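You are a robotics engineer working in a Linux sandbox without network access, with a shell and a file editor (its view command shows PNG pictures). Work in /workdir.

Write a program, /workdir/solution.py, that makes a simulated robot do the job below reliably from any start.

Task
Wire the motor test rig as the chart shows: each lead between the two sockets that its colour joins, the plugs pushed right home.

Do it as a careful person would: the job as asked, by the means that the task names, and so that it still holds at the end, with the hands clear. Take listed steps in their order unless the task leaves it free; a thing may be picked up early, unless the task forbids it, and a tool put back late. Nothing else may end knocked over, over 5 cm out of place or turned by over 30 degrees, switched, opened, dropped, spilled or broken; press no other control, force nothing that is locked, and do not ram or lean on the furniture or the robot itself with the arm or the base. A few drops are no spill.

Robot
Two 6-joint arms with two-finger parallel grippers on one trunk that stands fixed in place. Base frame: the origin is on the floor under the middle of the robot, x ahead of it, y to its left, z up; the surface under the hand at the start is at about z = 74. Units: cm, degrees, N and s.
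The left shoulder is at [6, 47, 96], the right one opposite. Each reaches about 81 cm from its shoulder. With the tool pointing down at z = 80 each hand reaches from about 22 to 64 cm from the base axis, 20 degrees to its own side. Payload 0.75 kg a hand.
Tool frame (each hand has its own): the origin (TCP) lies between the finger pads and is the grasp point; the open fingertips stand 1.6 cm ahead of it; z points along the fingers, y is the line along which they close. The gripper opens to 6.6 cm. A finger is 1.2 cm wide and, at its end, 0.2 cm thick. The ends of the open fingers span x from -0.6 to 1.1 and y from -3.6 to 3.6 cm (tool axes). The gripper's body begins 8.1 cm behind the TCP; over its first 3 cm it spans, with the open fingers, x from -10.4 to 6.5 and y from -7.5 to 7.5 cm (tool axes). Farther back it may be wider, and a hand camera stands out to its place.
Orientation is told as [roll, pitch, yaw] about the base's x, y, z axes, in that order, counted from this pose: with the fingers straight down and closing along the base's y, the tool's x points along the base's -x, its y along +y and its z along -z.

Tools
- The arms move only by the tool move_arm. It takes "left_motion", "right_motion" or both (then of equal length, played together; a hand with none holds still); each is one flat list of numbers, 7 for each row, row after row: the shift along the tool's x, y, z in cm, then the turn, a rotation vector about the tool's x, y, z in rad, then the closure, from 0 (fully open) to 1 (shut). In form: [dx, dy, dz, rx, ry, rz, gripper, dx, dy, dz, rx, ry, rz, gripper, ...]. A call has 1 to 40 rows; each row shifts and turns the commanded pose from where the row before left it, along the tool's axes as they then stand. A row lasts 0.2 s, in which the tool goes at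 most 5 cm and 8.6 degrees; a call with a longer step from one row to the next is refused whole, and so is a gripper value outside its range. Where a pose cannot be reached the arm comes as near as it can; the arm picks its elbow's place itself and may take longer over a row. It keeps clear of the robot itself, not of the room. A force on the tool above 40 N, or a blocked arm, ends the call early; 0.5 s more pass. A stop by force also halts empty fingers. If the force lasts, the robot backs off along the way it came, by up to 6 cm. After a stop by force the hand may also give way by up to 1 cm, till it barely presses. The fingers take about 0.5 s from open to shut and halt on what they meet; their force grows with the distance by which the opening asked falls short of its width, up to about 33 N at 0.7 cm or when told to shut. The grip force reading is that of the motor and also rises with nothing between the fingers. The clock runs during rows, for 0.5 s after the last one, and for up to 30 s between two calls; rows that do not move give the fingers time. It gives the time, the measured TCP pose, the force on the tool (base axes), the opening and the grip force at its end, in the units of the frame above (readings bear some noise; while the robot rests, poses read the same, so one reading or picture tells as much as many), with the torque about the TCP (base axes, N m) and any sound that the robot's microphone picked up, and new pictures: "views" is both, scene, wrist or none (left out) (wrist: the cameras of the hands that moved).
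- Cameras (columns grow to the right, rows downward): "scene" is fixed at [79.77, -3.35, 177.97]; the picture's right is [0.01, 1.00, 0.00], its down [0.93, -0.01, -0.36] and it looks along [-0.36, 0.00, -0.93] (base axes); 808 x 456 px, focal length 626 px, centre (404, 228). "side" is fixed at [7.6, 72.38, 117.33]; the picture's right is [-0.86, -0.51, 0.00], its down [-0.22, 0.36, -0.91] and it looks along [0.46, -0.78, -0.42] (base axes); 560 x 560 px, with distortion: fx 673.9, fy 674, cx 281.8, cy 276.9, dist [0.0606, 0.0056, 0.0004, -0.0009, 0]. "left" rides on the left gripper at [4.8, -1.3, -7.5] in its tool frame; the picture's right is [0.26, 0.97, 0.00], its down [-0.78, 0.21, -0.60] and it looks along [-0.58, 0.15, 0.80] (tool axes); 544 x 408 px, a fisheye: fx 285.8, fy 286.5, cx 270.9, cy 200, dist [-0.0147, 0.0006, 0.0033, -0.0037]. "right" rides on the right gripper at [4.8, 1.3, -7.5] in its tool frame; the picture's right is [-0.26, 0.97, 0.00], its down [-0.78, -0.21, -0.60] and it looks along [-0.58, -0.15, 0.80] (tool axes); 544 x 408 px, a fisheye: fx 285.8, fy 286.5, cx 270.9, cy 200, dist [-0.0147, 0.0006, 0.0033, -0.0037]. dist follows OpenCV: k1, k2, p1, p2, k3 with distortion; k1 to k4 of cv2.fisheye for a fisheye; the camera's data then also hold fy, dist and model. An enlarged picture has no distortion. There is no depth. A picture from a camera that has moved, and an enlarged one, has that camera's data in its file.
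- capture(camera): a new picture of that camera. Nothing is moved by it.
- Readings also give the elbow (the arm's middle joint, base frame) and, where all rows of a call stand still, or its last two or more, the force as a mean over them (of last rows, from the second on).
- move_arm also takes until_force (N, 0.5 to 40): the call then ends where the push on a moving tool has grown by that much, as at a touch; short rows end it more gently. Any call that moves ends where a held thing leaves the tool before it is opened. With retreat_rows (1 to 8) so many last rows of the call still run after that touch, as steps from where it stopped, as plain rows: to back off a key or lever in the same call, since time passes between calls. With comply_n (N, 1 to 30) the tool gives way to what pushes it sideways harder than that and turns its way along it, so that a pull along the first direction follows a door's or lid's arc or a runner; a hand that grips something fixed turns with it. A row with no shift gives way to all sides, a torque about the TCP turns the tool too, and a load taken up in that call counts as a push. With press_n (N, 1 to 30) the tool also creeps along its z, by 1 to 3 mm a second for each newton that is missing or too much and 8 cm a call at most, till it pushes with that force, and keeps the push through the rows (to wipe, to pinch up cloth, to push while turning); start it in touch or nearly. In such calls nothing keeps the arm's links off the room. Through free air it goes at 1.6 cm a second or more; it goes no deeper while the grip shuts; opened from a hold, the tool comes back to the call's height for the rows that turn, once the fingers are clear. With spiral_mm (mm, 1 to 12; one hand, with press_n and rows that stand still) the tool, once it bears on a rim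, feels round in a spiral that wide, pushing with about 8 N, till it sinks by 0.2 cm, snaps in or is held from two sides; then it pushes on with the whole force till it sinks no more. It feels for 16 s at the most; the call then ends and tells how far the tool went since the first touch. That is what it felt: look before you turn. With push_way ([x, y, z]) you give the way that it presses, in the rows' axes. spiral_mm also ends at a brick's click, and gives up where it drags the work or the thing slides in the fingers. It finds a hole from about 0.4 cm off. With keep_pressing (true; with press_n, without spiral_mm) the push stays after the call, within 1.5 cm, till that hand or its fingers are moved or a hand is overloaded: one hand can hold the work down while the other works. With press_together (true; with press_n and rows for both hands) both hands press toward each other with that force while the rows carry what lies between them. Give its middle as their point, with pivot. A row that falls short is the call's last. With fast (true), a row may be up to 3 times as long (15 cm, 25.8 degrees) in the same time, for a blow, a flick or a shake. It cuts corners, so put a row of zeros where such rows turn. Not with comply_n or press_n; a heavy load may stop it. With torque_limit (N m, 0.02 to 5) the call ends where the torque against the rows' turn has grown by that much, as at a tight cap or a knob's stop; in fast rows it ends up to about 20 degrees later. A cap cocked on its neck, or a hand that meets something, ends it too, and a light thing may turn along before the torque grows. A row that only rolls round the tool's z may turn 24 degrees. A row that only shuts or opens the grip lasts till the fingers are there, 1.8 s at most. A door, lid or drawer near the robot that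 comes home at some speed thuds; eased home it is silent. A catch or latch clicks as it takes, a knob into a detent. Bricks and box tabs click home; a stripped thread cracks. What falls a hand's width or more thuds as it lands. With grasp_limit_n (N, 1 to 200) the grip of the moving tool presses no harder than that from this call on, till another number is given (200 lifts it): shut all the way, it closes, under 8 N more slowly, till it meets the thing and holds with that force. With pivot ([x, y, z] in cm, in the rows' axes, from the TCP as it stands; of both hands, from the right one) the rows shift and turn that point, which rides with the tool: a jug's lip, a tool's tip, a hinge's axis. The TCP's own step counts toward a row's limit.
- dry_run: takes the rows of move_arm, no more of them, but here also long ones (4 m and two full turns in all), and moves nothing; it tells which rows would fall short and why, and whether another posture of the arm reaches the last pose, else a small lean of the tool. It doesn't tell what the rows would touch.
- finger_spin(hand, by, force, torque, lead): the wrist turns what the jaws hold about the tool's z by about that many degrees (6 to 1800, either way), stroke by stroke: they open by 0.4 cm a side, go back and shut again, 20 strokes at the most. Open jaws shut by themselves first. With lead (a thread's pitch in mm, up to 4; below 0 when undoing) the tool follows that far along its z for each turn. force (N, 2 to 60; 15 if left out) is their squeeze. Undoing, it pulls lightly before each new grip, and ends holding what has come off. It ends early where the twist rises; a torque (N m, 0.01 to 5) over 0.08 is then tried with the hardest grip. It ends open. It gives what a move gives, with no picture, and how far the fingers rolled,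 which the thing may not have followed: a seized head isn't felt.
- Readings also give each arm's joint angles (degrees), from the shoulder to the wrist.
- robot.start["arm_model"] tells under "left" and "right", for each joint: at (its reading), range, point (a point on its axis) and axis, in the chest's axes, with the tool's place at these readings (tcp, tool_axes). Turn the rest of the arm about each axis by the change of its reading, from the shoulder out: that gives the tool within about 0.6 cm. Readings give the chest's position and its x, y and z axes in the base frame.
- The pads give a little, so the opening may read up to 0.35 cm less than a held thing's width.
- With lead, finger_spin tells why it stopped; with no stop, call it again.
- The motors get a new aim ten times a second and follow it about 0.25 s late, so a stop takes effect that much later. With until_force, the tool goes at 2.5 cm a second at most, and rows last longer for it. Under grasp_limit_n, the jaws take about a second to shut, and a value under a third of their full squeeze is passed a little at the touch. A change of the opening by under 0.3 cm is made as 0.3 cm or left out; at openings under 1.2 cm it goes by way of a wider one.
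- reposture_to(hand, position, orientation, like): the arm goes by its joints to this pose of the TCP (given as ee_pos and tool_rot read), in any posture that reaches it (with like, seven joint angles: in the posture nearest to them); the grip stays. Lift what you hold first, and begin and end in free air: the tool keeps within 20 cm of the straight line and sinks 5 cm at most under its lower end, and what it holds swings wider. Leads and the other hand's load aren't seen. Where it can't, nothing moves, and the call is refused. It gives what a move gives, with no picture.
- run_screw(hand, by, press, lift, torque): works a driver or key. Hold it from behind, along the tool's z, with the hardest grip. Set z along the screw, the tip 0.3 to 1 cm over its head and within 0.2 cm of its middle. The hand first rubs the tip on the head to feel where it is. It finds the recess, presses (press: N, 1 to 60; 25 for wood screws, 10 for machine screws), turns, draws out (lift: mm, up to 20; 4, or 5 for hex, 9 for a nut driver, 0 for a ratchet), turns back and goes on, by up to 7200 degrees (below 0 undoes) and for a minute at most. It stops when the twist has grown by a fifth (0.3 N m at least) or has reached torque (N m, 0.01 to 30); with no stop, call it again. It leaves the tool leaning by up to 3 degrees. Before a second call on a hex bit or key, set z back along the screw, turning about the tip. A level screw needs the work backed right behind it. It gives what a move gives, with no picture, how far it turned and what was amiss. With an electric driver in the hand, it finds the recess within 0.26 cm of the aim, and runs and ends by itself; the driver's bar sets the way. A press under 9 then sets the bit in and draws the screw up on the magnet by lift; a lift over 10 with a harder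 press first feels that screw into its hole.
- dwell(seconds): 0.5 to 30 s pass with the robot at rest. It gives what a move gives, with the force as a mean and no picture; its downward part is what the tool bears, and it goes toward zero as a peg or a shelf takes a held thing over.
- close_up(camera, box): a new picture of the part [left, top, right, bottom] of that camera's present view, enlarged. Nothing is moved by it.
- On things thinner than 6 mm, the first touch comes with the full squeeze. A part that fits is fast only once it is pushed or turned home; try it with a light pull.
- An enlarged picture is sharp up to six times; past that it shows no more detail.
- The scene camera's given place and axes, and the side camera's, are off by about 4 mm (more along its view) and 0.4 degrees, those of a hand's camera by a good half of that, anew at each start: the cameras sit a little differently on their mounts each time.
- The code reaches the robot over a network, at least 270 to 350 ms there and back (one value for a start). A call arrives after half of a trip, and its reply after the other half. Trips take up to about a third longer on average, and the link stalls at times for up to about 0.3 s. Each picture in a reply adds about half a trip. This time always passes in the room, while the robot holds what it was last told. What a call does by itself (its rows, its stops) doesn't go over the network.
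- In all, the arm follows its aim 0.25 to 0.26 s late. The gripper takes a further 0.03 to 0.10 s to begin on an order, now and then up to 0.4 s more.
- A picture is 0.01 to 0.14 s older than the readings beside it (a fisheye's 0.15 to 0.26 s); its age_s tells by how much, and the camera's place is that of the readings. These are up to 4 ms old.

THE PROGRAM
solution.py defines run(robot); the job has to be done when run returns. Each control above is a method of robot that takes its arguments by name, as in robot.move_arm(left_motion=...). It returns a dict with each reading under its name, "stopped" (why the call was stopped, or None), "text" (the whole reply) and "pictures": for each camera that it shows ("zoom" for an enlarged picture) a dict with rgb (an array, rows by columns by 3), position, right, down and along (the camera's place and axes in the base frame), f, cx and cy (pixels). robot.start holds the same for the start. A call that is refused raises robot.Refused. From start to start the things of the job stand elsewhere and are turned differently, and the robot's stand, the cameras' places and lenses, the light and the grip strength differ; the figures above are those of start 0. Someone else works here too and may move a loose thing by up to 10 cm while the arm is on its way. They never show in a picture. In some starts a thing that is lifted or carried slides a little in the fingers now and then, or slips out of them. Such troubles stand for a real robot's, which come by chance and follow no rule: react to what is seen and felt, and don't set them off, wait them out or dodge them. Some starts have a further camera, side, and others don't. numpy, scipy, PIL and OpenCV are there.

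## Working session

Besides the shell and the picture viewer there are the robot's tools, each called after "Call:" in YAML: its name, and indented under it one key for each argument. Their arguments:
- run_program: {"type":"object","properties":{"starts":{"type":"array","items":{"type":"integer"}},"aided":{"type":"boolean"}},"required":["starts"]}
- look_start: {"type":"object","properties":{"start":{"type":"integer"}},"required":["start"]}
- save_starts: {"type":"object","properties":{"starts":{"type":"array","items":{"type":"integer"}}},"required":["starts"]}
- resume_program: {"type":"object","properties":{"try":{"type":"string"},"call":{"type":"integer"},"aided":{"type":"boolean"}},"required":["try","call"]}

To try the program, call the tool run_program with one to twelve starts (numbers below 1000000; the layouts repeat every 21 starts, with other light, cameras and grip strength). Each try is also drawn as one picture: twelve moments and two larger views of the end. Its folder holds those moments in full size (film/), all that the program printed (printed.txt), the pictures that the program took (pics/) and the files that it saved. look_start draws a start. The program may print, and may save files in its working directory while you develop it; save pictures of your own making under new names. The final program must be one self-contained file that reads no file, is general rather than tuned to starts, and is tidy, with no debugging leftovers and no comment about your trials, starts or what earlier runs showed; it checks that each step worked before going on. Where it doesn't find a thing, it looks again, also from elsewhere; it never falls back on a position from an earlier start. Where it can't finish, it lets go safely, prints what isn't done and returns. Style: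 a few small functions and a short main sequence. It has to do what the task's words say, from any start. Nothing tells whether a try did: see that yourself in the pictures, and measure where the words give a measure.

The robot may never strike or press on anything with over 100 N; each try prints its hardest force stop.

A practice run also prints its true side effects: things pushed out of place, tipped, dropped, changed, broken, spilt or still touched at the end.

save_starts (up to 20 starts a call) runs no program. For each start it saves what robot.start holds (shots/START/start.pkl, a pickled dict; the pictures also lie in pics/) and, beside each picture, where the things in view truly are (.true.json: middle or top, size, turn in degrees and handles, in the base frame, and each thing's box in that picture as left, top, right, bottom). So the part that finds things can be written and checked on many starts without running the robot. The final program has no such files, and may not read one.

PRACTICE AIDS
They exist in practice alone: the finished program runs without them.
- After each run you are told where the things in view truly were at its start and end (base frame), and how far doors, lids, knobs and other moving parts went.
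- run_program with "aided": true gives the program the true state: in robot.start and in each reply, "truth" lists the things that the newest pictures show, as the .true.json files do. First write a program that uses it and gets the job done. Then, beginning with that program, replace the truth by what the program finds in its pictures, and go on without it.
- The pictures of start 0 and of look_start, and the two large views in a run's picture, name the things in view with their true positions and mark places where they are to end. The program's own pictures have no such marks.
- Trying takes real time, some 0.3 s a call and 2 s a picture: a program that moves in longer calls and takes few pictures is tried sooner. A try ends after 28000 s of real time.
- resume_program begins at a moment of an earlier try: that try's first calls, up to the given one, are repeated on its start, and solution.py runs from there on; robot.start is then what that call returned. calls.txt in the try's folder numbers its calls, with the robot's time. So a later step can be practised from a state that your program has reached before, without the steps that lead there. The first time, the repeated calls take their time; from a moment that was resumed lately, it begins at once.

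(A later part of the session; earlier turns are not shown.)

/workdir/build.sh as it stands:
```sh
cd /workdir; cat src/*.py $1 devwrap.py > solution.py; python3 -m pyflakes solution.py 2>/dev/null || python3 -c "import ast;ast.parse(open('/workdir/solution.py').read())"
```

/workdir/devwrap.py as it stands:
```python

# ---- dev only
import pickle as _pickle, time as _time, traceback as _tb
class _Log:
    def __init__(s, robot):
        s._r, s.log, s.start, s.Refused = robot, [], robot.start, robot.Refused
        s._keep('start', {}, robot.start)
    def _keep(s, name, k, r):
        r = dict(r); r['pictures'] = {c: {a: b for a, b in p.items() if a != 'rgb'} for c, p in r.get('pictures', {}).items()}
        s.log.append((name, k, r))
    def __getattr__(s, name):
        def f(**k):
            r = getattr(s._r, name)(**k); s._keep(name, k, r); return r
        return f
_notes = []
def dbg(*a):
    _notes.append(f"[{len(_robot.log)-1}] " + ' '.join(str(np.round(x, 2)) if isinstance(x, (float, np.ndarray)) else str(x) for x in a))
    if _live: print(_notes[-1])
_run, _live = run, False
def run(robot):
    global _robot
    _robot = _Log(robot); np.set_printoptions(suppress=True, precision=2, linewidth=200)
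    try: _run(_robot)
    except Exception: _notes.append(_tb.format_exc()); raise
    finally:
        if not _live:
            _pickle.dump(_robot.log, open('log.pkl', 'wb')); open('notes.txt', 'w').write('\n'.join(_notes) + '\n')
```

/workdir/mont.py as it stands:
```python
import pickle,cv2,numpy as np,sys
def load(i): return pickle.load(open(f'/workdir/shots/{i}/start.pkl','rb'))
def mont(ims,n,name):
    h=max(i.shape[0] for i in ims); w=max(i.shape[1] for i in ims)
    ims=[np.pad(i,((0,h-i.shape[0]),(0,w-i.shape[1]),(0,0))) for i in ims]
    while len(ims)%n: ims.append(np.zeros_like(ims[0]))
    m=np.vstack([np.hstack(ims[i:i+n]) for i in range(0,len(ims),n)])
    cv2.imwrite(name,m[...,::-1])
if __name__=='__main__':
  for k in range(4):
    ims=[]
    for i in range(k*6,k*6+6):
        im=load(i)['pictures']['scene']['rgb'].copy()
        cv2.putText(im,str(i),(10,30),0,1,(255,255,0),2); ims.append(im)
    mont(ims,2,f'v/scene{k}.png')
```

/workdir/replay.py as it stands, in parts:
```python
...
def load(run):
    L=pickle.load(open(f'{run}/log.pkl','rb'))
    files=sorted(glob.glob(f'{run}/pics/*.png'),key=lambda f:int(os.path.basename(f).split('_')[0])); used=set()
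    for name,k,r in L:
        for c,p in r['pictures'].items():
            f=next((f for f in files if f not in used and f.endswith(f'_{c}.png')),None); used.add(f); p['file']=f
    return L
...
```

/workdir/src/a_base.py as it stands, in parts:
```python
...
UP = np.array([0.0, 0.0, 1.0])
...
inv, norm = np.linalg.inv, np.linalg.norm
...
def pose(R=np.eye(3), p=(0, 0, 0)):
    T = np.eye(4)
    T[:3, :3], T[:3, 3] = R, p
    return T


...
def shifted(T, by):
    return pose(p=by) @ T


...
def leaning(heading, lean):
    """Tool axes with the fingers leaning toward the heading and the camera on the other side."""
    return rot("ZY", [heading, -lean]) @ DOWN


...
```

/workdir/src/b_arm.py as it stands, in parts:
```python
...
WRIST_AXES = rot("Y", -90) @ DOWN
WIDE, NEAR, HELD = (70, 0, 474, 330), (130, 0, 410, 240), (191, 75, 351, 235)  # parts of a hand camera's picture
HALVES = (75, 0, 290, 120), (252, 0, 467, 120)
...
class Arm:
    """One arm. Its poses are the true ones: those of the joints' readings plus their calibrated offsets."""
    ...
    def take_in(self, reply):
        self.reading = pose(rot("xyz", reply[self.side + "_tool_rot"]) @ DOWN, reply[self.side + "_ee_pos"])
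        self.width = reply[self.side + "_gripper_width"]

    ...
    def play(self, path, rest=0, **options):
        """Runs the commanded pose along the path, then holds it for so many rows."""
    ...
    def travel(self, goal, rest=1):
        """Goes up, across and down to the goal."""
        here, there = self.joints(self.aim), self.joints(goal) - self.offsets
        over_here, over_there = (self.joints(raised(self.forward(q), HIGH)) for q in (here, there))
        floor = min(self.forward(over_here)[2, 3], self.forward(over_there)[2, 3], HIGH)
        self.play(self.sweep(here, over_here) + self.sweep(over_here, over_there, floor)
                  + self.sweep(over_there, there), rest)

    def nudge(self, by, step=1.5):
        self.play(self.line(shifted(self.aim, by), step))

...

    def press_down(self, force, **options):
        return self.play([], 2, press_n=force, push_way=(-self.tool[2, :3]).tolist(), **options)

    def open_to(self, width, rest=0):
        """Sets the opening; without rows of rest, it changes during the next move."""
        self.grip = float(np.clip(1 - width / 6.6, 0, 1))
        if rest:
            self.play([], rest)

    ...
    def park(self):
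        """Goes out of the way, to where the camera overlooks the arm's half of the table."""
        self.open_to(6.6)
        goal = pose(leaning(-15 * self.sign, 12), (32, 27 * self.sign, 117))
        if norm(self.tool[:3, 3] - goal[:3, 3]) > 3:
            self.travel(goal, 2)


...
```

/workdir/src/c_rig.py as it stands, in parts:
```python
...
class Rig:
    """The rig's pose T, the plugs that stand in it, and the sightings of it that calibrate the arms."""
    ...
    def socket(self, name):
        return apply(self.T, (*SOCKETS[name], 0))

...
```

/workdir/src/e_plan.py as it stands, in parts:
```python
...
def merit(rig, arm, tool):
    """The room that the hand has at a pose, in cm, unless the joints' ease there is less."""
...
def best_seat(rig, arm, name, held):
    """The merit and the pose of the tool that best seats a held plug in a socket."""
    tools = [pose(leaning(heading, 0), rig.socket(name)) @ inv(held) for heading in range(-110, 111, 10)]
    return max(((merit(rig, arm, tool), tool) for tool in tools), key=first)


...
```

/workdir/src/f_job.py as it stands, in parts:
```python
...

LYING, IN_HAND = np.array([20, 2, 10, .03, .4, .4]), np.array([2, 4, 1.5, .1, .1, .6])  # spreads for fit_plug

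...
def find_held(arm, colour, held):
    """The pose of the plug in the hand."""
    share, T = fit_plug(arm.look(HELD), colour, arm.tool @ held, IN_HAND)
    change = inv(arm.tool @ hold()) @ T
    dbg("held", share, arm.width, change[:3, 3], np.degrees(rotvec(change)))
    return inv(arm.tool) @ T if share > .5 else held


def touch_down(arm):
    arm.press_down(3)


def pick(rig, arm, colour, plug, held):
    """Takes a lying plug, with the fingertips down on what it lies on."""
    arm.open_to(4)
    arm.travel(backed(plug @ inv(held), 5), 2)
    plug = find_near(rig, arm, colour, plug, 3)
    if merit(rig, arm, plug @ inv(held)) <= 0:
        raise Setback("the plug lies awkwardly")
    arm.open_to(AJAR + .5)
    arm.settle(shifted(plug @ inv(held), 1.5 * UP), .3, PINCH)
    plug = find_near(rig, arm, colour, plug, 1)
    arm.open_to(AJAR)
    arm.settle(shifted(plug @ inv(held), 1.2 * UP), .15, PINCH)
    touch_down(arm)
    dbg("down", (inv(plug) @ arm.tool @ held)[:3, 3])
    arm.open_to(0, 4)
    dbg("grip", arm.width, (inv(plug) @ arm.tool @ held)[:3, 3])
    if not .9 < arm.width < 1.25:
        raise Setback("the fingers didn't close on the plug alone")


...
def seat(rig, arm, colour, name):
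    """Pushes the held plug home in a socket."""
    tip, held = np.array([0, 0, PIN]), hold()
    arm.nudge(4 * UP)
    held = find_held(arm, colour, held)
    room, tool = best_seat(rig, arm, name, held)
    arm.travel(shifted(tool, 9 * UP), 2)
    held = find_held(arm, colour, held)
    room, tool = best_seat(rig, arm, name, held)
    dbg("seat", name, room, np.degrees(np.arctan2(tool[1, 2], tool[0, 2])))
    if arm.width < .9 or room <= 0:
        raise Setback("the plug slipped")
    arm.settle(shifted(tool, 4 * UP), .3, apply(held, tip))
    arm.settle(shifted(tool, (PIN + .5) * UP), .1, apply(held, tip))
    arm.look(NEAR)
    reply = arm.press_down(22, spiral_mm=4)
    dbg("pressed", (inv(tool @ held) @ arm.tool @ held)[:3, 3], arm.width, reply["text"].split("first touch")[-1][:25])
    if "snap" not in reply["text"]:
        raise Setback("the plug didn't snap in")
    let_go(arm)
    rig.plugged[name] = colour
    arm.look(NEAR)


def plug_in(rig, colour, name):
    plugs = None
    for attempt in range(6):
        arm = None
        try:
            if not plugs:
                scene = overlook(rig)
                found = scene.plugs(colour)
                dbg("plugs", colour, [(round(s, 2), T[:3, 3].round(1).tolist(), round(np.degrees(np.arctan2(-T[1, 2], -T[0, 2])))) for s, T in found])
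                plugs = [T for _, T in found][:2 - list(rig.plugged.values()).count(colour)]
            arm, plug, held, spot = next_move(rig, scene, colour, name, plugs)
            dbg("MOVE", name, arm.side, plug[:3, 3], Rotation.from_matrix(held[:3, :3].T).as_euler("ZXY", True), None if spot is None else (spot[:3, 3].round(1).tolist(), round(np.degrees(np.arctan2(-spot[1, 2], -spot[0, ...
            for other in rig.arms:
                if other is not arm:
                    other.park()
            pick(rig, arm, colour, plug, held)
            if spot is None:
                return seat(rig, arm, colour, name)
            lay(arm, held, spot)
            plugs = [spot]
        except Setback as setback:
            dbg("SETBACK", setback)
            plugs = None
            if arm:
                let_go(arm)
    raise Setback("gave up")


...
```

```bash
cd /workdir; cut -c1-260 runs/011_start3/notes.txt | sed -n 11,90p | grep -v settle; cut -c1-220 runs/011_start0/notes.txt | sed -n 11,26p
```

```text
[24] 0.6785614 0.22 [49.21 -5.61 78.15] [ 0.49 -0.43  0.22 -2.74 -0.52  2.43] [-0.   -0.   -0.   -0.06  0.02  0.46] [-1.73  0.14  0.07  2.81  1.88  1.84] [ 0.    0.    0.    0.1   0.26 -0.06]
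[30] chart [0.   0.95 0.2  0.67 0.22 0.81 0.16 0.42 0.   0.76]
[31] {'red': ('SWITCH IN', 'SUPPLY +'), 'yellow': ('SWITCH OUT', 'METER A'), 'green': ('SPEED LOW', 'METER COM'), 'blue': ('SPEED WIPER', 'MOTOR +'), 'black': ('MOTOR -', 'SUPPLY -')}
[35] plugs yellow [(np.float64(1.22), [34.1, 17.2, 74.6], 30), (np.float64(1.22), [36.6, 13.9, 74.6], 30), (np.float64(0.67), [41.9, 17.8, 74.6], -135), (np.float64(0.65), [39.4, 21.2, 74.6], -135), (np.float64(0.65), [45.4, 19.3, 74.6], -150), (np.float64(0.5
[35] MOVE SWITCH OUT left [34.07 17.24 74.55] [ -0.   0. -50.] None
[37] near 1 0.8 [34.1  16.99 74.54] [-0.01 -0.24  0.1 ] [ 3.62 -0.2   1.22]
[40] near 1 0.78 [34.09 16.96 74.55] [-0.   -0.02  0.02] [-0.15  0.   -1.4 ]
[41] left ['press_n', 'push_way'] None ['t: 87.2'] [ 0.17 -0.22  0.28] [-2.3, 1.9, 2.6]
[41] down [1.17 0.03 0.11]
[42] grip 0.0 [ 1.36 -0.05  0.11]
[42] SETBACK the fingers didn't close on the plug alone
[49] plugs yellow [(np.float64(1.23), [33.9, 17.4, 74.6], 30), (np.float64(1.23), [36.6, 13.9, 74.6], 30), (np.float64(0.67), [41.9, 17.8, 74.6], -135), (np.float64(0.65), [45.3, 19.2, 74.6], -150), (np.float64(0.63), [39.4, 21.3, 74.6], -135), (np.float64(0.6
[49] MOVE SWITCH OUT left [33.94 17.37 74.55] [ -0.   0. -50.] None
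[51] near 1 0.81 [33.97 17.14 74.54] [-0.01 -0.21  0.08] [ 3.3  -0.25  1.57]
[53] near 1 0.78 [33.97 17.14 74.55] [-0. -0.  0.] [-0.77 -0.1  -2.34]
[57] left ['press_n', 'push_way'] None ['t: 111.4'] [-0.15 -0.07 -0.12] [-6.6, 3.0, 2.8]
[57] down [ 0.95 -0.   -0.  ]
[58] grip 1.01 [ 0.94 -0.04 -0.03]
[60] held 0.54 1.01 [-0.12 -0.01 -0.32] [-0.19 -2.29 -0.42]
[62] held 0.59 1.01 [-0.19 -0.06 -0.34] [ 0.06 -3.96 -0.7 ]
[62] seat SWITCH OUT 1.52 -10.66
[72] left ['press_n', 'push_way', 'spiral_mm'] stopped in row 2 (left hand): the held thing left the tool; the commanded pose is now the measured one ['t: 141.9', 'the left tool went since the first touch: [-1.81, 0.19, -2.99]'] [-1.27  0.57 -2.93] [0.0, -1.0,
[72] pressed [ 1.73 -0.03  1.06] 0.0 : [-1.81, 0.19, -2.99]
ch
[72] SETBACK the plug didn't snap in
[79] plugs yellow [(np.float64(1.23), [37.9, 13.9, 74.6], -30), (np.float64(0.84), [44.6, 0.7, 78.7], 105), (np.float64(0.68), [52.9, 7.1, 75.6], 165), (np.float64(0.67), [44.1, 10.5, 74.6], 150), (np.float64(0.64), [46.4, 7.2, 75.6], 30), (np.float64(0.52), [
[79] MOVE SWITCH OUT left [44.59  0.65 78.7 ] [ -0.   0. -50.] None
[81] near 1 0.62 [44.34  0.98 78.68] [-0.02  0.16 -0.38] [ 1.77 -0.56  4.59]
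[84] near 1 0.66 [44.36  0.95 78.71] [ 0.01 -0.01  0.03] [-0.9   0.5  -3.58]
[87] left ['press_n', 'push_way'] None ['t: 166.9'] [-0.13 -0.47  0.85] [-3.5, 3.5, 2.9]
[87] down [0.92 0.15 0.13]
[88] grip 1.05 [0.91 0.07 0.16]
[90] held 0.44 1.05 [-0.08  0.06 -0.52] [-0.89 -1.81 -0.18]
[92] held 0.58 1.05 [-0.08 -0.02 -0.41] [-0.49 -1.34 -0.14]
[92] seat SWITCH OUT 1.52 -10.57
[93] SETBACK the arm fell short
[100] plugs yellow [(np.float64(1.21), [33.0, -1.1, 74.6], 75), (np.float64(1.19), [36.4, 12.7, 74.6], -60), (np.float64(0.72), [35.6, 5.0, 74.6], -120), (np.float64(0.61), [39.5, 6.8, 74.6], 120), (np.float64(0.61), [40.9, -0.5, 74.6], 135), (np.float64(0.58)
[100] MOVE SWITCH OUT left [33.03 -1.1  74.55] [ -0.   0. -50.] None
[102] near 1 0.79 [32.81 -0.8  74.54] [-0.01  0.29 -0.23] [-7.13 -0.05  4.31]
[105] near 1 0.79 [32.81 -0.83 74.54] [-0.01 -0.01  0.03] [ 0.13 -0.11  1.95]
[106] left ['press_n', 'push_way'] None ['t: 204.0'] [0.01 0.01 0.55] [-3.8, 3.8, 2.9]
[106] down [1.23 0.17 0.1 ]
[107] grip 0.0 [ 1.42 -0.19  0.11]
[107] SETBACK the fingers didn't close on the plug alone
[114] plugs yellow [(np.float64(1.22), [32.8, -1.0, 74.6], 75), (np.float64(1.18), [37.0, 12.6, 74.6], -75), (np.float64(0.72), [35.4, 5.1, 74.6], -120), (np.float64(0.62), [36.2, 4.3, 74.6], -45), (np.float64(0.55), [38.8, 6.3, 74.6], 105), (np.float64(0.52),
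[114] MOVE SWITCH OUT left [32.78 -0.97 74.55] [ -0.   0. -50.] None
[116] near 1 0.78 [32.56 -0.72 74.54] [-0.01  0.28 -0.19] [-6.51 -0.1   3.85]
[119] near 1 0.78 [32.54 -0.76 74.54] [-0.01  0.01  0.04] [-0.02 -0.27  2.86]
[120] left ['press_n', 'push_way'] None ['t: 228.2'] [0.11 0.15 0.21] [-4.0, 4.5, 4.0]
[120] down [ 1.16  0.19 -0.  ]
[121] grip 0.0 [ 1.41 -0.1   0.1 ]
[121] SETBACK the fingers didn't close on the plug alone
[128] plugs yellow [(np.float64(1.2), [32.2, -0.3, 74.6], 60), (np.float64(1.2), [36.9, 12.9, 74.6], -75), (np.float64(0.65), [36.0, 4.4, 74.6], -45), (np.float64(0.62), [39.3, 6.7, 74.6], 120), (np.float64(0.58), [41.2, -1.0, 74.6], 105), (np.float64(0.52), [
[128] MOVE SWITCH OUT left [32.22 -0.29 74.55] [ -0.   0. -50.] None
[130] near 1 0.82 [32.38 -0.7  74.54] [-0.01 -0.34  0.28] [ 6.9  -0.19  1.19]
[133] near 1 0.77 [32.4  -0.7  74.55] [-0.   -0.02 -0.02] [-0.34  0.01  1.  ]
[134] left ['press_n', 'push_way'] None ['t: 253.4'] [ 0.42 -0.03 -0.14] [0.5, 1.3, 3.0]
[134] down [ 0.69  0.14 -0.14]
[135] grip 1.05 [ 0.64  0.14 -0.12]
[137] held 0.65 1.05 [-0.21  0.12 -0.1 ] [-1.28 -3.84 -1.25]
[139] held 0.54 1.05 [-0.37  0.02  0.01] [-0.96 -5.8  -1.66]
[139] seat SWITCH OUT 1.52 -12.68
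[148] left ['press_n', 'push_way', 'spiral_mm'] stopped in row 2 (left hand): it sank and bears again, or is held from two sides; the commanded pose is now the measured one ['t: 280.1', 'the left tool went since the first touch: [-0.5, -0.05, -1.44]', 'heard: 
[148] pressed [ 0.26 -0.14  0.07] 1.05 : [-0.5, -0.05, -1.44]
[24] 0.70125073 0.23 [ 50.67 -10.32  78.15] [-0.16  0.43 -0.33  0.61 -3.53  1.65] [-0.   -0.    0.   -0.   -0.22  0.33] [-0.69  0.67 -0.51  0.94 -3.14 -1.32] [ 0.   -0.   -0.    0.08  0.05  0.14]
[30] chart [0.   0.43 0.05 0.25 0.17 0.24 0.3  0.15 0.   0.34]
[31] {'red': ('SWITCH IN', 'SUPPLY +'), 'yellow': ('SWITCH OUT', 'METER A'), 'green': ('SPEED LOW', 'METER COM'), 'blue': ('SPEED WIPER', 'MOTOR +'), 'black': ('MOTOR -', 'SUPPLY -')}
[35] plugs yellow [(np.float64(1.23), [40.6, 23.1, 74.6], 15), (np.float64(1.22), [41.5, 19.0, 74.6], 15), (np.float64(0.61), [47.2, 24.2, 74.6], 180), (np.float64(0.6), [48.0, 20.1, 74.6], 180), (np.float64(0.59), [58.9
[35] MOVE SWITCH OUT left [40.64 23.08 74.55] [ -0.   0. -50.] None
[37] near 1 0.81 [40.77 23.24 74.54] [-0.01  0.11 -0.17] [-3.   -0.2   0.17]
[39] settle 2 [ 0.16 -0.11  0.36] [-0.18 -0.41  0.1 ]
[40] near 1 0.76 [40.76 23.2  74.55] [ 0.01 -0.03  0.02] [-0.28  0.09 -2.44]
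[41] settle 1 [-0.09 -0.02 -0.19] [-0.01  0.14 -0.26]
[42] left ['press_n', 'push_way'] None ['t: 87.5'] [-0.36 -0.07 -0.89] [-1.2, 0.4, -2.3]
[42] down [ 1.43 -0.07 -0.13]
[43] grip 0.0 [ 1.49 -0.11 -0.17]
[43] SETBACK the fingers didn't close on the plug alone
[50] plugs yellow [(np.float64(1.22), [40.6, 23.1, 74.6], 15), (np.float64(1.22), [41.6, 19.1, 74.6], 15), (np.float64(0.61), [47.2, 24.2, 74.6], 180), (np.float64(0.58), [48.2, 20.1, 74.6], 180), (np.float64(0.57), [59.
[50] MOVE SWITCH OUT left [40.64 23.08 74.55] [ -0.   0. -50.] None
[52] near 1 0.78 [40.76 23.25 74.54] [-0.01  0.12 -0.16] [-2.8  -0.09  4.1 ]
```

```bash
cd /workdir && cat > pics.py <<'E'
import sys,os,cv2
from replay import load
from mont import mont
run=sys.argv[1]; L=load('runs/'+run); n=int(sys.argv[2]); ims=[]; sc=float(os.environ.get('S',1))
for a in sys.argv[3:]:
    lo,_,hi=a.partition('-')
    for i in range(int(lo),int(hi or lo)+1):
        if i<len(L) and L[i][2]['pictures']:
            im=cv2.imread(list(L[i][2]['pictures'].values())[0]['file'])[...,::-1].copy(); im=cv2.resize(im,None,fx=sc,fy=sc,interpolation=cv2.INTER_AREA)
            cv2.putText(im,str(i),(5,15),0,.5,(255,0,255),1); ims.append(im)
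mont(ims,n,'v/m.png')
E
python3 - <<'E'
from replay import *
L=load('runs/011_start3'); print(L[93][2]['text']); print(np.array(L[93][1]['left_motion']).reshape(-1,7))
E
S=.75 python3 pics.py 011_start3 4 32-35 60 62 71 139; sed -n 91,200p runs/011_start3/notes.txt | cut -c1-200| grep -v -e settle | tail -42 | head -34
```

```text
t: 181.3
left_ee_pos: [43.81, 0.88, 85.79]
left_tool_rot: [-0.3, -47.0, -51.0]
left_wrist_force: [5.8, -6.3, -3.7]
left_wrist_torque: [0.12, 0.16, 0.0]
left_gripper_width: 1.05
left_grip_force: 24.0
left_joint angles: [50.4, 33.1, 0.0, 94.9, 8.6, 5.0, -9.0]
left_elbow: [19.59, 30.49, 117.9]
left hand out of reach, approached as far as the arm can: row 7 (row 7: the arm can't take that pose from this posture; short by 0.4 cm and 5.0 degrees)
right_ee_pos: [32.01, -27.06, 117.22]
right_tool_rot: [0.2, -12.3, 15.1]
right_wrist_force: [0.9, 0.2, -0.4]
right_wrist_torque: [-0.01, 0.01, -0.01]
right_gripper_width: 6.59
right_grip_force: 0.0
right_joint angles: [40.5, -10.1, 0.0, 80.3, -5.1, 98.6, 24.1]
right_elbow: [6.5, -46.6, 126.6]
left joints allow a turn about the tool's z of: [180.0, -190.0]
chest position: [0.0, 0.02, 95.99]
chest axes: [[1.0, 0.0, 0.0], [0.0, 1.0, 0.0], [0.0, 0.0, 1.0]]
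[[ 0.38 -0.04  0.35 -0.09  0.   -0.08  1.  ]
 [ 0.38 -0.04  0.35 -0.09  0.   -0.08  1.  ]
 [ 0.39 -0.04  0.34 -0.09  0.   -0.08  1.  ]
 [ 0.39 -0.04  0.34 -0.09  0.   -0.08  1.  ]
 [ 0.39 -0.04  0.34 -0.09  0.   -0.08  1.  ]
 [ 0.39 -0.04  0.34 -0.09  0.   -0.08  1.  ]
 [ 0.4  -0.04  0.33 -0.09  0.   -0.08  1.  ]
 [ 0.4  -0.04  0.33 -0.09  0.   -0.08  1.  ]
 [ 0.4  -0.04  0.33 -0.09  0.   -0.08  1.  ]
 [ 0.4  -0.04  0.33 -0.09  0.   -0.08  1.  ]
 [ 0.4  -0.04  0.32 -0.09  0.   -0.08  1.  ]
 [ 0.41 -0.03  0.32 -0.09  0.   -0.08  1.  ]]
[179] MOVE METER A right [35.22 11.58 74.55] [-20.   0. -80.] ([29.1, -22.2, 74.6], 60)
[181] near 1 0.77 [35.32 11.39 74.55] [-0.   -0.01 -0.21] [ 4.14 -0.06 -1.  ]
[183] near 1 0.77 [35.31 11.4  74.53] [-0.02  0.    0.01] [ 0.92 -0.43 -3.9 ]
[185] right ['press_n', 'push_way'] None ['t: 349.1'] [ 0.17  0.03 -0.21] [-1.7, -5.9, 2.8]
[185] down [ 0.86  0.1  -0.06]
[186] grip 0.0 [ 0.91  0.2  -0.04]
[186] SETBACK the fingers didn't close on the plug alone
[193] plugs yellow [(np.float64(1.21), [35.2, 11.6, 74.6], -60), (np.float64(0.67), [39.9, -5.6, 74.6], 75), (np.float64(0.67), [40.8, 1.6, 74.6], -90), (np.float64(0.57), [39.7, 4.5, 74.6], -75), (np
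[193] MOVE METER A right [35.22 11.58 74.55] [-20.   0. -80.] ([29.1, -22.2, 74.6], 60)
[195] near 1 0.78 [35.29 11.35 74.55] [ 0.   -0.06 -0.23] [4.26 0.   0.53]
[197] near 1 0.79 [35.29 11.35 74.54] [-0.01  0.01 -0.01] [ 0.34 -0.18  0.86]
[199] right ['press_n', 'push_way'] None ['t: 373.2'] [ 0.09 -0.01 -0.67] [-4.2, -6.2, 1.9]
[199] down [ 0.74  0.05 -0.  ]
[200] grip 0.0 [0.81 0.16 0.07]
[200] SETBACK the fingers didn't close on the plug alone
[207] plugs yellow [(np.float64(1.23), [35.5, 11.7, 74.6], -60), (np.float64(0.66), [40.0, -5.5, 74.6], 75), (np.float64(0.63), [40.8, 1.7, 74.6], -90), (np.float64(0.57), [38.9, 6.0, 74.6], 120), (np
[207] MOVE METER A right [35.48 11.7  74.55] [-20.   0. -80.] ([29.1, -22.2, 74.6], 60)
[209] near 1 0.78 [35.73 11.71 74.55] [-0.    0.22 -0.12] [-0.93 -0.06 -0.15]
[211] near 1 0.78 [35.75 11.67 74.54] [-0.01  0.   -0.05] [ 0.65 -0.16  0.7 ]
[213] right ['press_n', 'push_way'] None ['t: 397.2'] [ 0.15  0.2  -1.02] [-2.3, -3.8, 2.5]
[213] down [ 0.88  0.19 -0.04]
[214] grip 0.0 [ 0.87  0.24 -0.08]
[214] SETBACK the fingers didn't close on the plug alone
[221] plugs yellow [(np.float64(1.23), [35.7, 11.8, 74.6], -60), (np.float64(0.65), [40.0, -5.5, 74.6], 75), (np.float64(0.58), [41.0, 1.8, 74.6], -90), (np.float64(0.56), [39.8, 5.0, 74.6], -75), (np
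[221] MOVE METER A right [35.72 11.83 74.55] [-20.   0. -80.] ([29.1, -22.2, 74.6], 60)
[223] near 1 0.81 [35.94 11.76 74.55] [-0.    0.15 -0.17] [ 0.97 -0.03 -0.03]
[226] near 1 0.81 [35.96 11.71 74.55] [ 0.   -0.   -0.05] [-0.27 -0.02  2.14]
[232] right ['press_n', 'push_way'] None ['t: 427.2'] [ 0.31 -0.02 -1.76] [-5.5, -11.4, 3.2]
[232] down [1.36 0.08 0.15]
[233] grip 0.0 [1.37 0.05 0.23]
[233] SETBACK the fingers didn't close on the plug alone
Traceback (most recent call last):
  File "solution.py", line 841, in run
    try: _run(_robot)
```

View /workdir/v/m.png

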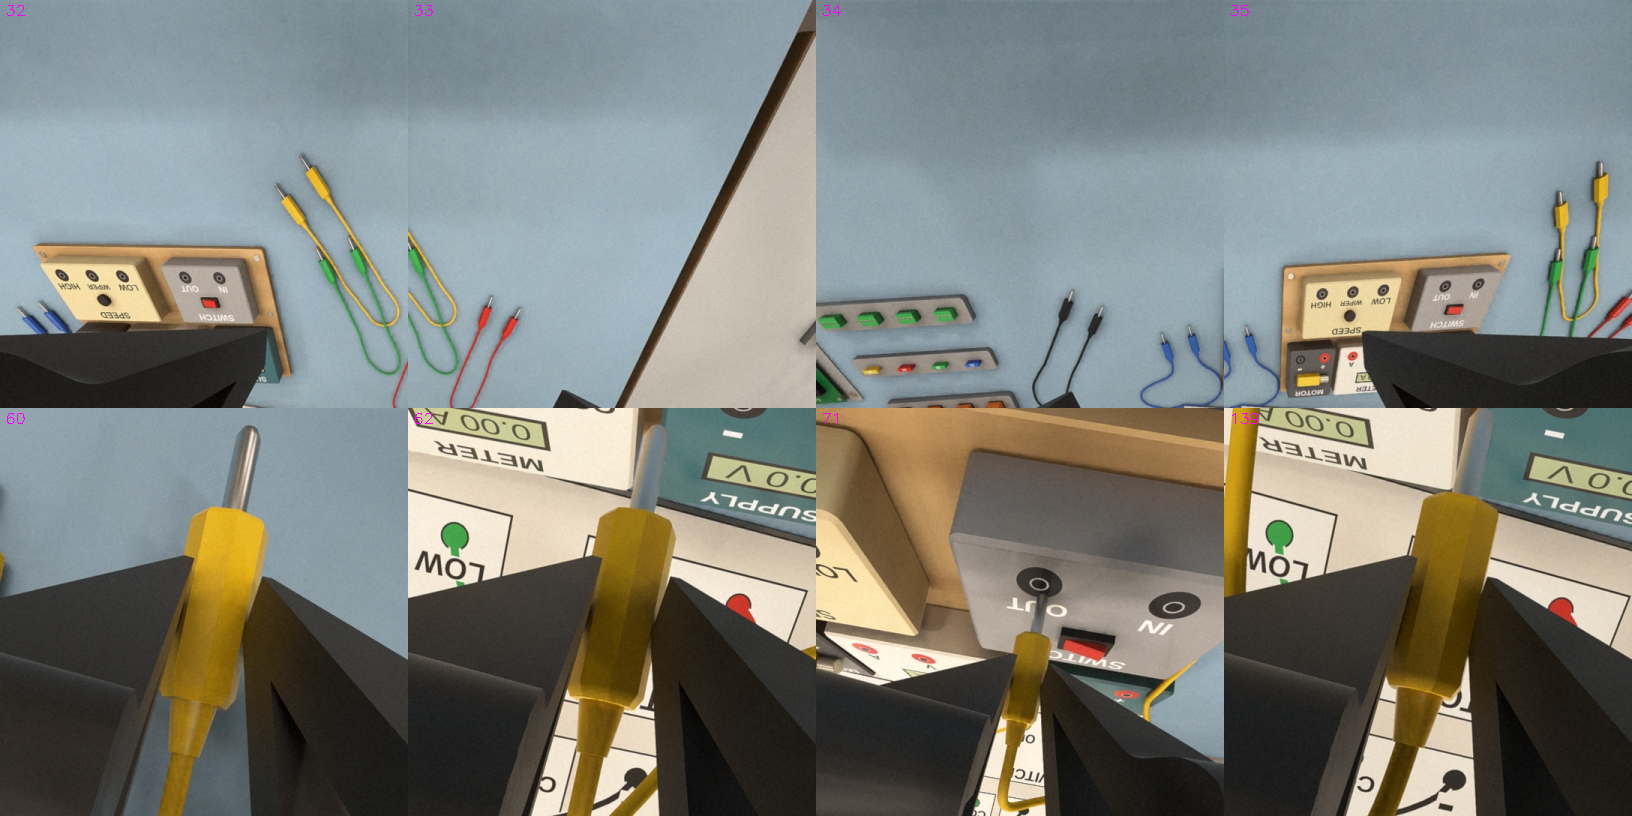

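```bash
cd /workdir && python3 - <<'E'
s=open('devwrap.py').read()
s=s.replace("        s.log.append((name, k, r))","""        if _rigs: r['_state'] = _pickle.dumps(({a: b for a, b in _rigs[-1].__dict__.items() if a not in ('arms', 'sightings', 'robot')}, [{a: b for a, b in arm.__dict__.items() if a != 'robot'} for arm in _rigs[-1].arms]))
        s.log.append((name, k, r))""")
s=s.replace("_notes = []","""_notes, _rigs = [], []
_init = Rig.__init__
def _reg(s, *a): _init(s, *a); _rigs.append(s)
Rig.__init__ = _reg
def _restore(robot, blob):
    r, A = _pickle.loads(blob); arms = [Arm.__new__(Arm) for a in A]
    for arm, a in zip(arms, A):
        arm.__dict__.update(a, robot=robot)
        if 'left_ee_pos' in robot.start:
            arm.take_in(robot.start)
    rig = Rig(r['T'], arms); rig.__dict__.update(r); return rig
def _hd(T): return round(np.degrees(np.arctan2(-T[1, 2], -T[0, 2])))
def _pl(T): return None if T is None else f"({T[0,3]:.1f},{T[1,3]:.1f},{T[2,3]:.1f})@{_hd(T)}\"""")
s=s.replace("except Exception: _notes.append(_tb.format_exc()); raise","except Exception: _notes.append(_tb.format_exc()[-700:]); print('EXC', _tb.format_exc()[-200:])")
open('devwrap.py','w').write(s)

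s=open('src/b_arm.py').read()
s=s.replace("(191, 75, 351, 235)","(181, 65, 361, 245)").replace("leaning(-15 * self.sign, 12), (32, 27 * self.sign, 117)","leaning(-15 * self.sign, 20), (34, 26 * self.sign, 117)")
s=s.replace('''    def press_down(self, force, **options):
        return self.play([], 2, press_n''','''    def press_down(self, force, rows, **options):
        return self.play([], rows, press_n''')
open('src/b_arm.py','w').write(s)
s=open('src/e_plan.py').read()
s=s.replace('''    """The merit and the pose of the tool that best seats a held plug in a socket."""
    tools = [pose(leaning(heading, 0), rig.socket(name)) @ inv(held) for heading in range(-110, 111, 10)]
    return max(((merit(rig, arm, tool), tool) for tool in tools), key=first)''','''    """The merit of the best way to seat a held plug in a socket, and the plug's pose there."""
    seats = [pose(leaning(heading, 0), rig.socket(name)) for heading in range(-110, 111, 10)]
    return max(((merit(rig, arm, seat @ inv(held)), seat) for seat in seats), key=first)''')
open('src/e_plan.py','w').write(s)
s=open('src/f_job.py').read()
s=s.replace("arm.press_down(3)","arm.press_down(5, 12)").replace("arm.press_down(22, spiral_mm=4)","arm.press_down(22, 2, spiral_mm=4)")
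s=s.replace('''    room, tool = best_seat(rig, arm, name, held)
    arm.travel(shifted(tool, 9 * UP), 2)
    held = find_held(arm, colour, held)
    room, tool = best_seat(rig, arm, name, held)
''','''    room, home = best_seat(rig, arm, name, held)
    arm.travel(shifted(home @ inv(held), 9 * UP), 2)
    held = find_held(arm, colour, held)
    tool = home @ inv(held)
    room = merit(rig, arm, tool)
''')
s=s.replace("np.array([2, 4, 1.5, .1, .1, .6])","np.array([2, 5, 1.5, .25, .1, .6])")
s=s.replace('''[(round(s, 2), T[:3, 3].round(1).tolist(), round(np.degrees(np.arctan2(-T[1, 2], -T[0, 2])))) for s, T in found]''','''*[f"{s:.2f}{_pl(T)}" for s, T in found[:3]]''')
s=s.replace('''arm.side, plug[:3, 3], Rotation''','''arm.side, _pl(plug), Rotation''').replace('''None if spot is None else (spot[:3, 3].round(1).tolist(), round(np.degrees(np.arctan2(-spot[1, 2], -spot[0, 2]))))''','_pl(spot)')
s=s.replace('''    arm.open_to(0, 4)
    dbg("grip", arm.width, (inv(plug) @ arm.tool @ held)[:3, 3])''','''    arm.open_to(0, 4)
    dbg("grip", arm.width, (inv(plug) @ arm.tool @ held)[:3, 3], (arm.reading - arm.aim)[:3, 3])''')
s=s.replace('''    arm.nudge(4 * UP)
''','''    arm.nudge(4 * UP)
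    dbg("lifted", (arm.reading - arm.aim)[:3, 3])
''')
open('src/f_job.py','w').write(s)
E
cat > resume.py <<'E'
# usage: resume.py RUN CALL 'python statements using rig, arms'
import sys,os
from replay import *
run,call,code=sys.argv[1],int(sys.argv[2]),sys.argv[3]
L=pickle.load(open(f'runs/{run}/log.pkl','rb'))
open('/tmp/res.py','w').write(f"\n\ndef run(robot):\n    rig = _restore(robot, {L[call][2]['_state']!r})\n    arms = rig.arms\n"+''.join('    '+l+'\n' for l in code.split('\n')))
os.system('sh build.sh /tmp/res.py')
E
sh build.sh
```

```text
(no output)
```

Call:
run_program:
  starts: [0,9,19]
  aided: true

```text
start 0: the program ran to its end; ended at 256 s after 131 calls; force stops 1, the hardest at 47 N; side effects: none; picture: runs/012_start0/film.png
truly, at the start (base frame, cm): red lead middle [46.6, 34.1, 74.2]; red plug middle [35.5, 32.4, 74.6], turned -71.0 degrees; red plug middle [36.9, 28.4, 74.6], turned -71.0 degrees; yellow lead middle [51.6, 23.9, 74.2]; yellow plug middle [40.3, 23.7, 74.6], turned -78.0 degrees; yellow plug middle [41.2, 19.6, 74.6], turned -78.0 degrees; green lead middle [50.5, 15.7, 74.2]; green plug middle [40.0, 11.9, 74.6], turned -59.0 degrees; green plug middle [42.2, 8.3, 74.6], turned -59.0 degrees; blue lead middle [43.0, -27.3, 74.2]; blue plug middle [31.6, -27.7, 74.6], turned -55.0 degrees; blue plug middle [34.0, -31.1, 74.6], turned -55.0 degrees; black lead middle [68.2, -35.3, 74.2]; black plug middle [57.9, -39.7, 74.6], turned -56.0 degrees; black plug middle [60.2, -43.2, 74.6], turned -56.0 degrees; wiring chart middle [77.0, 0.8, 87.3], turned -94.0 degrees
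truly, at the end (base frame, cm): red lead middle [46.6, 34.1, 74.2]; red plug middle [35.5, 32.4, 74.6], turned -71.0 degrees; red plug middle [36.9, 28.4, 74.6], turned -71.0 degrees; yellow lead middle [39.4, -9.0, 80.9]; yellow plug middle [37.7, -0.5, 74.6], turned 50.0 degrees; yellow plug middle [44.6, -4.4, 79.8], turned 25.0 degrees; green lead middle [50.7, 15.8, 74.4]; green plug middle [40.2, 12.1, 74.6], turned -62.0 degrees; green plug middle [42.2, 8.3, 74.6], turned -59.0 degrees; blue lead middle [43.0, -27.3, 74.2]; blue plug middle [31.6, -27.7, 74.6], turned -55.0 degrees; blue plug middle [34.0, -31.1, 74.6], turned -55.0 degrees; black lead middle [68.2, -35.3, 74.2]; black plug middle [57.9, -39.7, 74.6], turned -56.0 degrees; black plug middle [60.2, -43.2, 74.6], turned -56.0 degrees; wiring chart middle [77.0, 0.8, 87.3], turned -94.0 degrees
EXC  File "solution.py", line 819, in run
    plug_in(rig, colour, name)
    ~~~~~~~^^^^^^^^^^^^^^^^^^^
  File "solution.py", line 810, in plug_in
    raise Setback("gave up")
<run_path>.Setback: gave up

start 9: the program ran to its end; ended at 256 s after 130 calls; force stops 1, the hardest at 44 N; side effects: none; picture: runs/012_start9/film.png
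truly, at the start (base frame, cm): red lead middle [60.7, 28.1, 74.2]; red plug middle [49.7, 30.5, 74.6], turned -91.0 degrees; red plug middle [49.6, 26.3, 74.6], turned -91.0 degrees; yellow lead middle [53.9, 15.6, 74.2]; yellow plug middle [42.7, 16.5, 74.6], turned -84.0 degrees; yellow plug middle [43.2, 12.3, 74.6], turned -84.0 degrees; green lead middle [58.8, 7.9, 74.2]; green plug middle [47.6, 8.4, 74.6], turned -82.0 degrees; green plug middle [48.2, 4.2, 74.6], turned -82.0 degrees; blue lead middle [62.4, -36.4, 74.3]; blue plug middle [53.9, -32.9, 74.6], turned -90.0 degrees; blue plug middle [53.9, -37.1, 74.6], turned -90.0 degrees; black lead middle [53.3, -48.7, 74.2]; black plug middle [42.3, -46.7, 74.6], turned -90.0 degrees; black plug middle [42.3, -50.8, 74.6], turned -90.0 degrees
truly, at the end (base frame, cm): red lead middle [60.7, 28.1, 74.2]; red plug middle [49.7, 30.5, 74.6], turned -91.0 degrees; red plug middle [49.6, 26.3, 74.6], turned -91.0 degrees; yellow lead middle [41.9, 12.9, 74.9]; yellow plug middle [33.3, 0.6, 74.8], turned -163.0 degrees; yellow plug middle [35.6, 27.8, 74.6], turned 30.0 degrees; green lead middle [58.8, 7.9, 74.2]; green plug middle [47.6, 8.4, 74.6], turned -81.0 degrees; green plug middle [48.2, 4.2, 74.6], turned -82.0 degrees; blue lead middle [62.4, -36.4, 74.3]; blue plug middle [53.9, -32.9, 74.6], turned -90.0 degrees; blue plug middle [53.9, -37.1, 74.6], turned -90.0 degrees; black lead middle [53.3, -48.7, 74.2]; black plug middle [42.3, -46.7, 74.6], turned -90.0 degrees; black plug middle [42.3, -50.8, 74.6], turned -90.0 degrees; spacer middle [34.0, 71.3, 75.7], turned -90.0 degrees
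EXC  File "solution.py", line 819, in run
    plug_in(rig, colour, name)
    ~~~~~~~^^^^^^^^^^^^^^^^^^^
  File "solution.py", line 810, in plug_in
    raise Setback("gave up")
<run_path>.Setback: gave up

start 19: the program ran to its end; ended at 164 s after 78 calls; force stops 0; side effects: none; picture: runs/012_start19/film.png
truly, at the start (base frame, cm): red lead middle [50.9, 30.5, 74.2]; red plug middle [41.8, 35.8, 74.6], turned -122.0 degrees; red plug middle [39.5, 32.2, 74.6], turned -122.0 degrees; yellow lead middle [66.4, 24.6, 74.2]; yellow plug middle [56.8, 26.9, 74.6], turned -91.0 degrees; yellow plug middle [56.7, 22.7, 74.6], turned -91.0 degrees; green lead middle [47.1, 12.2, 74.2]; green plug middle [37.9, 16.3, 74.6], turned -123.0 degrees; green plug middle [35.6, 12.8, 74.6], turned -123.0 degrees; blue lead middle [41.5, -23.9, 74.2]; blue plug middle [33.1, -16.4, 74.6], turned -123.0 degrees; blue plug middle [30.9, -20.0, 74.6], turned -120.0 degrees; black lead middle [43.6, -31.7, 74.2]; black plug middle [33.1, -28.2, 74.6], turned -100.0 degrees; black plug middle [32.3, -32.3, 74.6], turned -93.0 degrees
truly, at the end (base frame, cm): red lead middle [51.0, 30.5, 74.2]; red plug middle [42.0, 35.7, 74.6], turned -121.0 degrees; red plug middle [39.5, 32.2, 74.6], turned -119.0 degrees; yellow lead middle [44.9, 11.7, 76.1]; yellow plug middle [46.8, -1.1, 78.9], turned -23.0 degrees; yellow plug middle [56.6, 19.2, 74.6], turned 117.0 degrees; green lead middle [47.1, 12.2, 74.2]; green plug middle [37.9, 16.3, 74.6], turned -123.0 degrees; green plug middle [35.6, 12.8, 74.6], turned -123.0 degrees; blue lead middle [41.5, -23.9, 74.2]; blue plug middle [33.1, -16.4, 74.6], turned -123.0 degrees; blue plug middle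 [30.9, -20.0, 74.6], turned -120.0 degrees; black lead middle [43.6, -31.7, 74.2]; black plug middle [33.1, -28.2, 74.6], turned -100.0 degrees; black plug middle [32.3, -32.3, 74.6], turned -93.0 degrees; wiring chart middle [79.3, 7.5, 87.3], turned -97.0 degrees
EXC , in open_to
    self.play([], rest)
    ~~~~~~~~~^^^^^^^^^^
  File "solution.py", line 209, in play
    raise Setback(reply["stopped"] or "the arm fell short")
<run_path>.Setback: the arm fell short
```

```bash
cd /workdir; for s in 0 19; do cut -c1-250 runs/012_start$s/notes.txt | sed -n 14,52p | grep -v -e 'settle [0-4]' -e '^ ' -e plugs| sed "s/'press_n', 'push_way'//"; done
```

```text
[35] MOVE SWITCH OUT left (40.9,23.2,74.5)@15 [ -0.   0. -50.] None
[37] near 1 0.82 [40.72 23.21 74.54] [-0.01  0.05  0.16] [-3.1  -0.15  3.15]
[40] near 1 0.77 [40.71 23.16 74.56] [ 0.01 -0.05  0.02] [0.3  0.32 1.7 ]
[44] left [] None ['t: 91.3'] [ 0.03 -0.27 -1.87] [-6.6, 3.7, 11.7]
[44] down [-0.1  -0.12 -0.11]
[45] grip 1.04 [-0.11  0.13 -0.22] [ 0.08  0.01 -1.89]
[46] lifted [-0.15 -0.1  -3.54]
[47] held 0.69 1.04 [ 0.44 -0.11  0.01] [0.45 1.96 0.7 ]
[49] held 0.65 1.04 [ 0.47 -0.12 -0.03] [0.1  1.16 0.77]
[49] seat SWITCH OUT 1.52 -19.16
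[55] left [, 'spiral_mm'] None ['t: 124.2', 'the left tool went since the first touch: [0.1, 0.02, -0.15]'] [ 0.28 -0.3  -2.28] [-0.7, -2.6, 10.8]
[55] pressed [-0.25 -0.   -1.65] 1.04 : [0.1, 0.02, -0.15]
ches
[55] SETBACK the plug didn't snap in
[62] MOVE SWITCH OUT left (42.7,16.3,74.5)@-45 [ -0.   0. -80.] (45.0,27.5,74.5)@-90
[64] near 1 0.63 [42.59 16.25 74.56] [ 0.01 -0.15  0.05] [-1.78  0.19 -1.66]
[67] near 1 0.82 [42.66 16.18 74.55] [-0.01 -0.   -0.1 ] [ 1.34 -0.3   5.19]
[69] left [] None ['t: 148.7'] [ 0.59  0.7  -6.51] [-3.5, 2.7, 9.9]
[69] down [-0.02  0.07 -0.68]
[70] grip 1.04 [-0.01 -0.21 -0.73] [ 0.42  0.46 -6.5 ]
[71] SETBACK stopped in row 14 (left hand): the force on the tool passed its limit at 47 N (the readings are from after the stop); the commanded pose is now the measured one
[78] MOVE SWITCH OUT left (46.1,28.7,74.5)@-90 [ -0.   0. -50.] None
[80] near 1 0.86 [45.85 28.42 74.55] [-0.   -0.27 -0.3 ] [ 2.02 -0.14  4.55]
[84] near 1 0.68 [45.84 28.43 74.55] [ 0.   -0.01  0.02] [-0.04 -0.02  5.73]
[88] left [] None ['t: 181.3', 'stops so far: 1, the hardest at 47 N'] [ 0.08  0.06 -1.35] [-2.4, 1.8, 7.0]
[88] down [-0.05 -0.02 -0.04]
[89] grip 1.04 [-0.06 -0.04 -0.08] [ 0.05  0.02 -1.36]
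[90] lifted [-0.11  0.18 -2.75]
[35] MOVE SWITCH OUT left (55.1,27.4,74.5)@0 [-180.    0.  100.] (40.3,24.8,74.5)@15
[37] near 1 0.78 [55.38 27.42 74.55] [ 0.    0.03 -0.3 ] [ -0.28  -0.13 -11.99]
[40] near 1 0.64 [55.1  27.48 74.55] [-0.01  0.05  0.27] [ 0.18 -0.15  1.69]
[46] settle 5 [-0.33  0.17 -0.41] [-0.05 -0.08  0.03]
[47] left [] None ['t: 96.3'] [ 0.17 -0.25 -1.95] [-8.4, 3.9, 10.5]
[47] down [-0.04 -0.29 -0.52]
[48] grip 1.04 [-0.04 -0.13 -0.74] [ 0.39 -0.1  -1.93]
[51] left [] None ['t: 106.0'] [ 0.32 -0.13 -2.97] [-0.3, 0.9, 7.5]
[53] MOVE SWITCH OUT left (40.3,24.8,74.5)@15 [ -0.   0. -50.] None
[55] near 1 0.81 [40.12 24.72 74.55] [-0.   -0.04  0.16] [ 4.52 -0.51  7.61]
[58] near 1 0.79 [40.04 24.68 74.55] [ 0.   -0.01  0.09] [1.56 0.07 9.61]
[61] left [] None ['t: 126.3'] [ 0.04 -0.25 -5.44] [-11.0, 5.5, 11.5]
[61] down [-0.02 -0.17 -0.24]
[62] grip 1.04 [-0.01 -0.02 -0.31] [ 0.06 -0.09 -5.44]
[63] lifted [ 0.16 -0.16 -6.89]
[64] held 0.68 1.04 [0.41 0.01 0.08] [-0.68  2.22  0.58]
[66] held 0.68 1.04 [ 0.47 -0.03 -0.02] [-0.76  0.61  0.52]
[66] seat SWITCH OUT 1.52 -10.1
[75] settle 5 [ 0.01 -0.19  0.14] [-0.41  0.   -0.54]
[77] left [, 'spiral_mm'] None ['t: 162.4', 'the left tool went since the first touch: [-0.87, -0.02, -0.51]'] [-0.27  0.18 -6.39] [-6.2, 0.7, 13.3]
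[77] pressed [ 0.85 -0.27 -1.32] 1.04 : [-0.87, -0.02, -0.51]
c
[77] SETBACK the plug didn't snap in

During handling of the above exception, another exception occurred:

Traceback (most recent call last):
```

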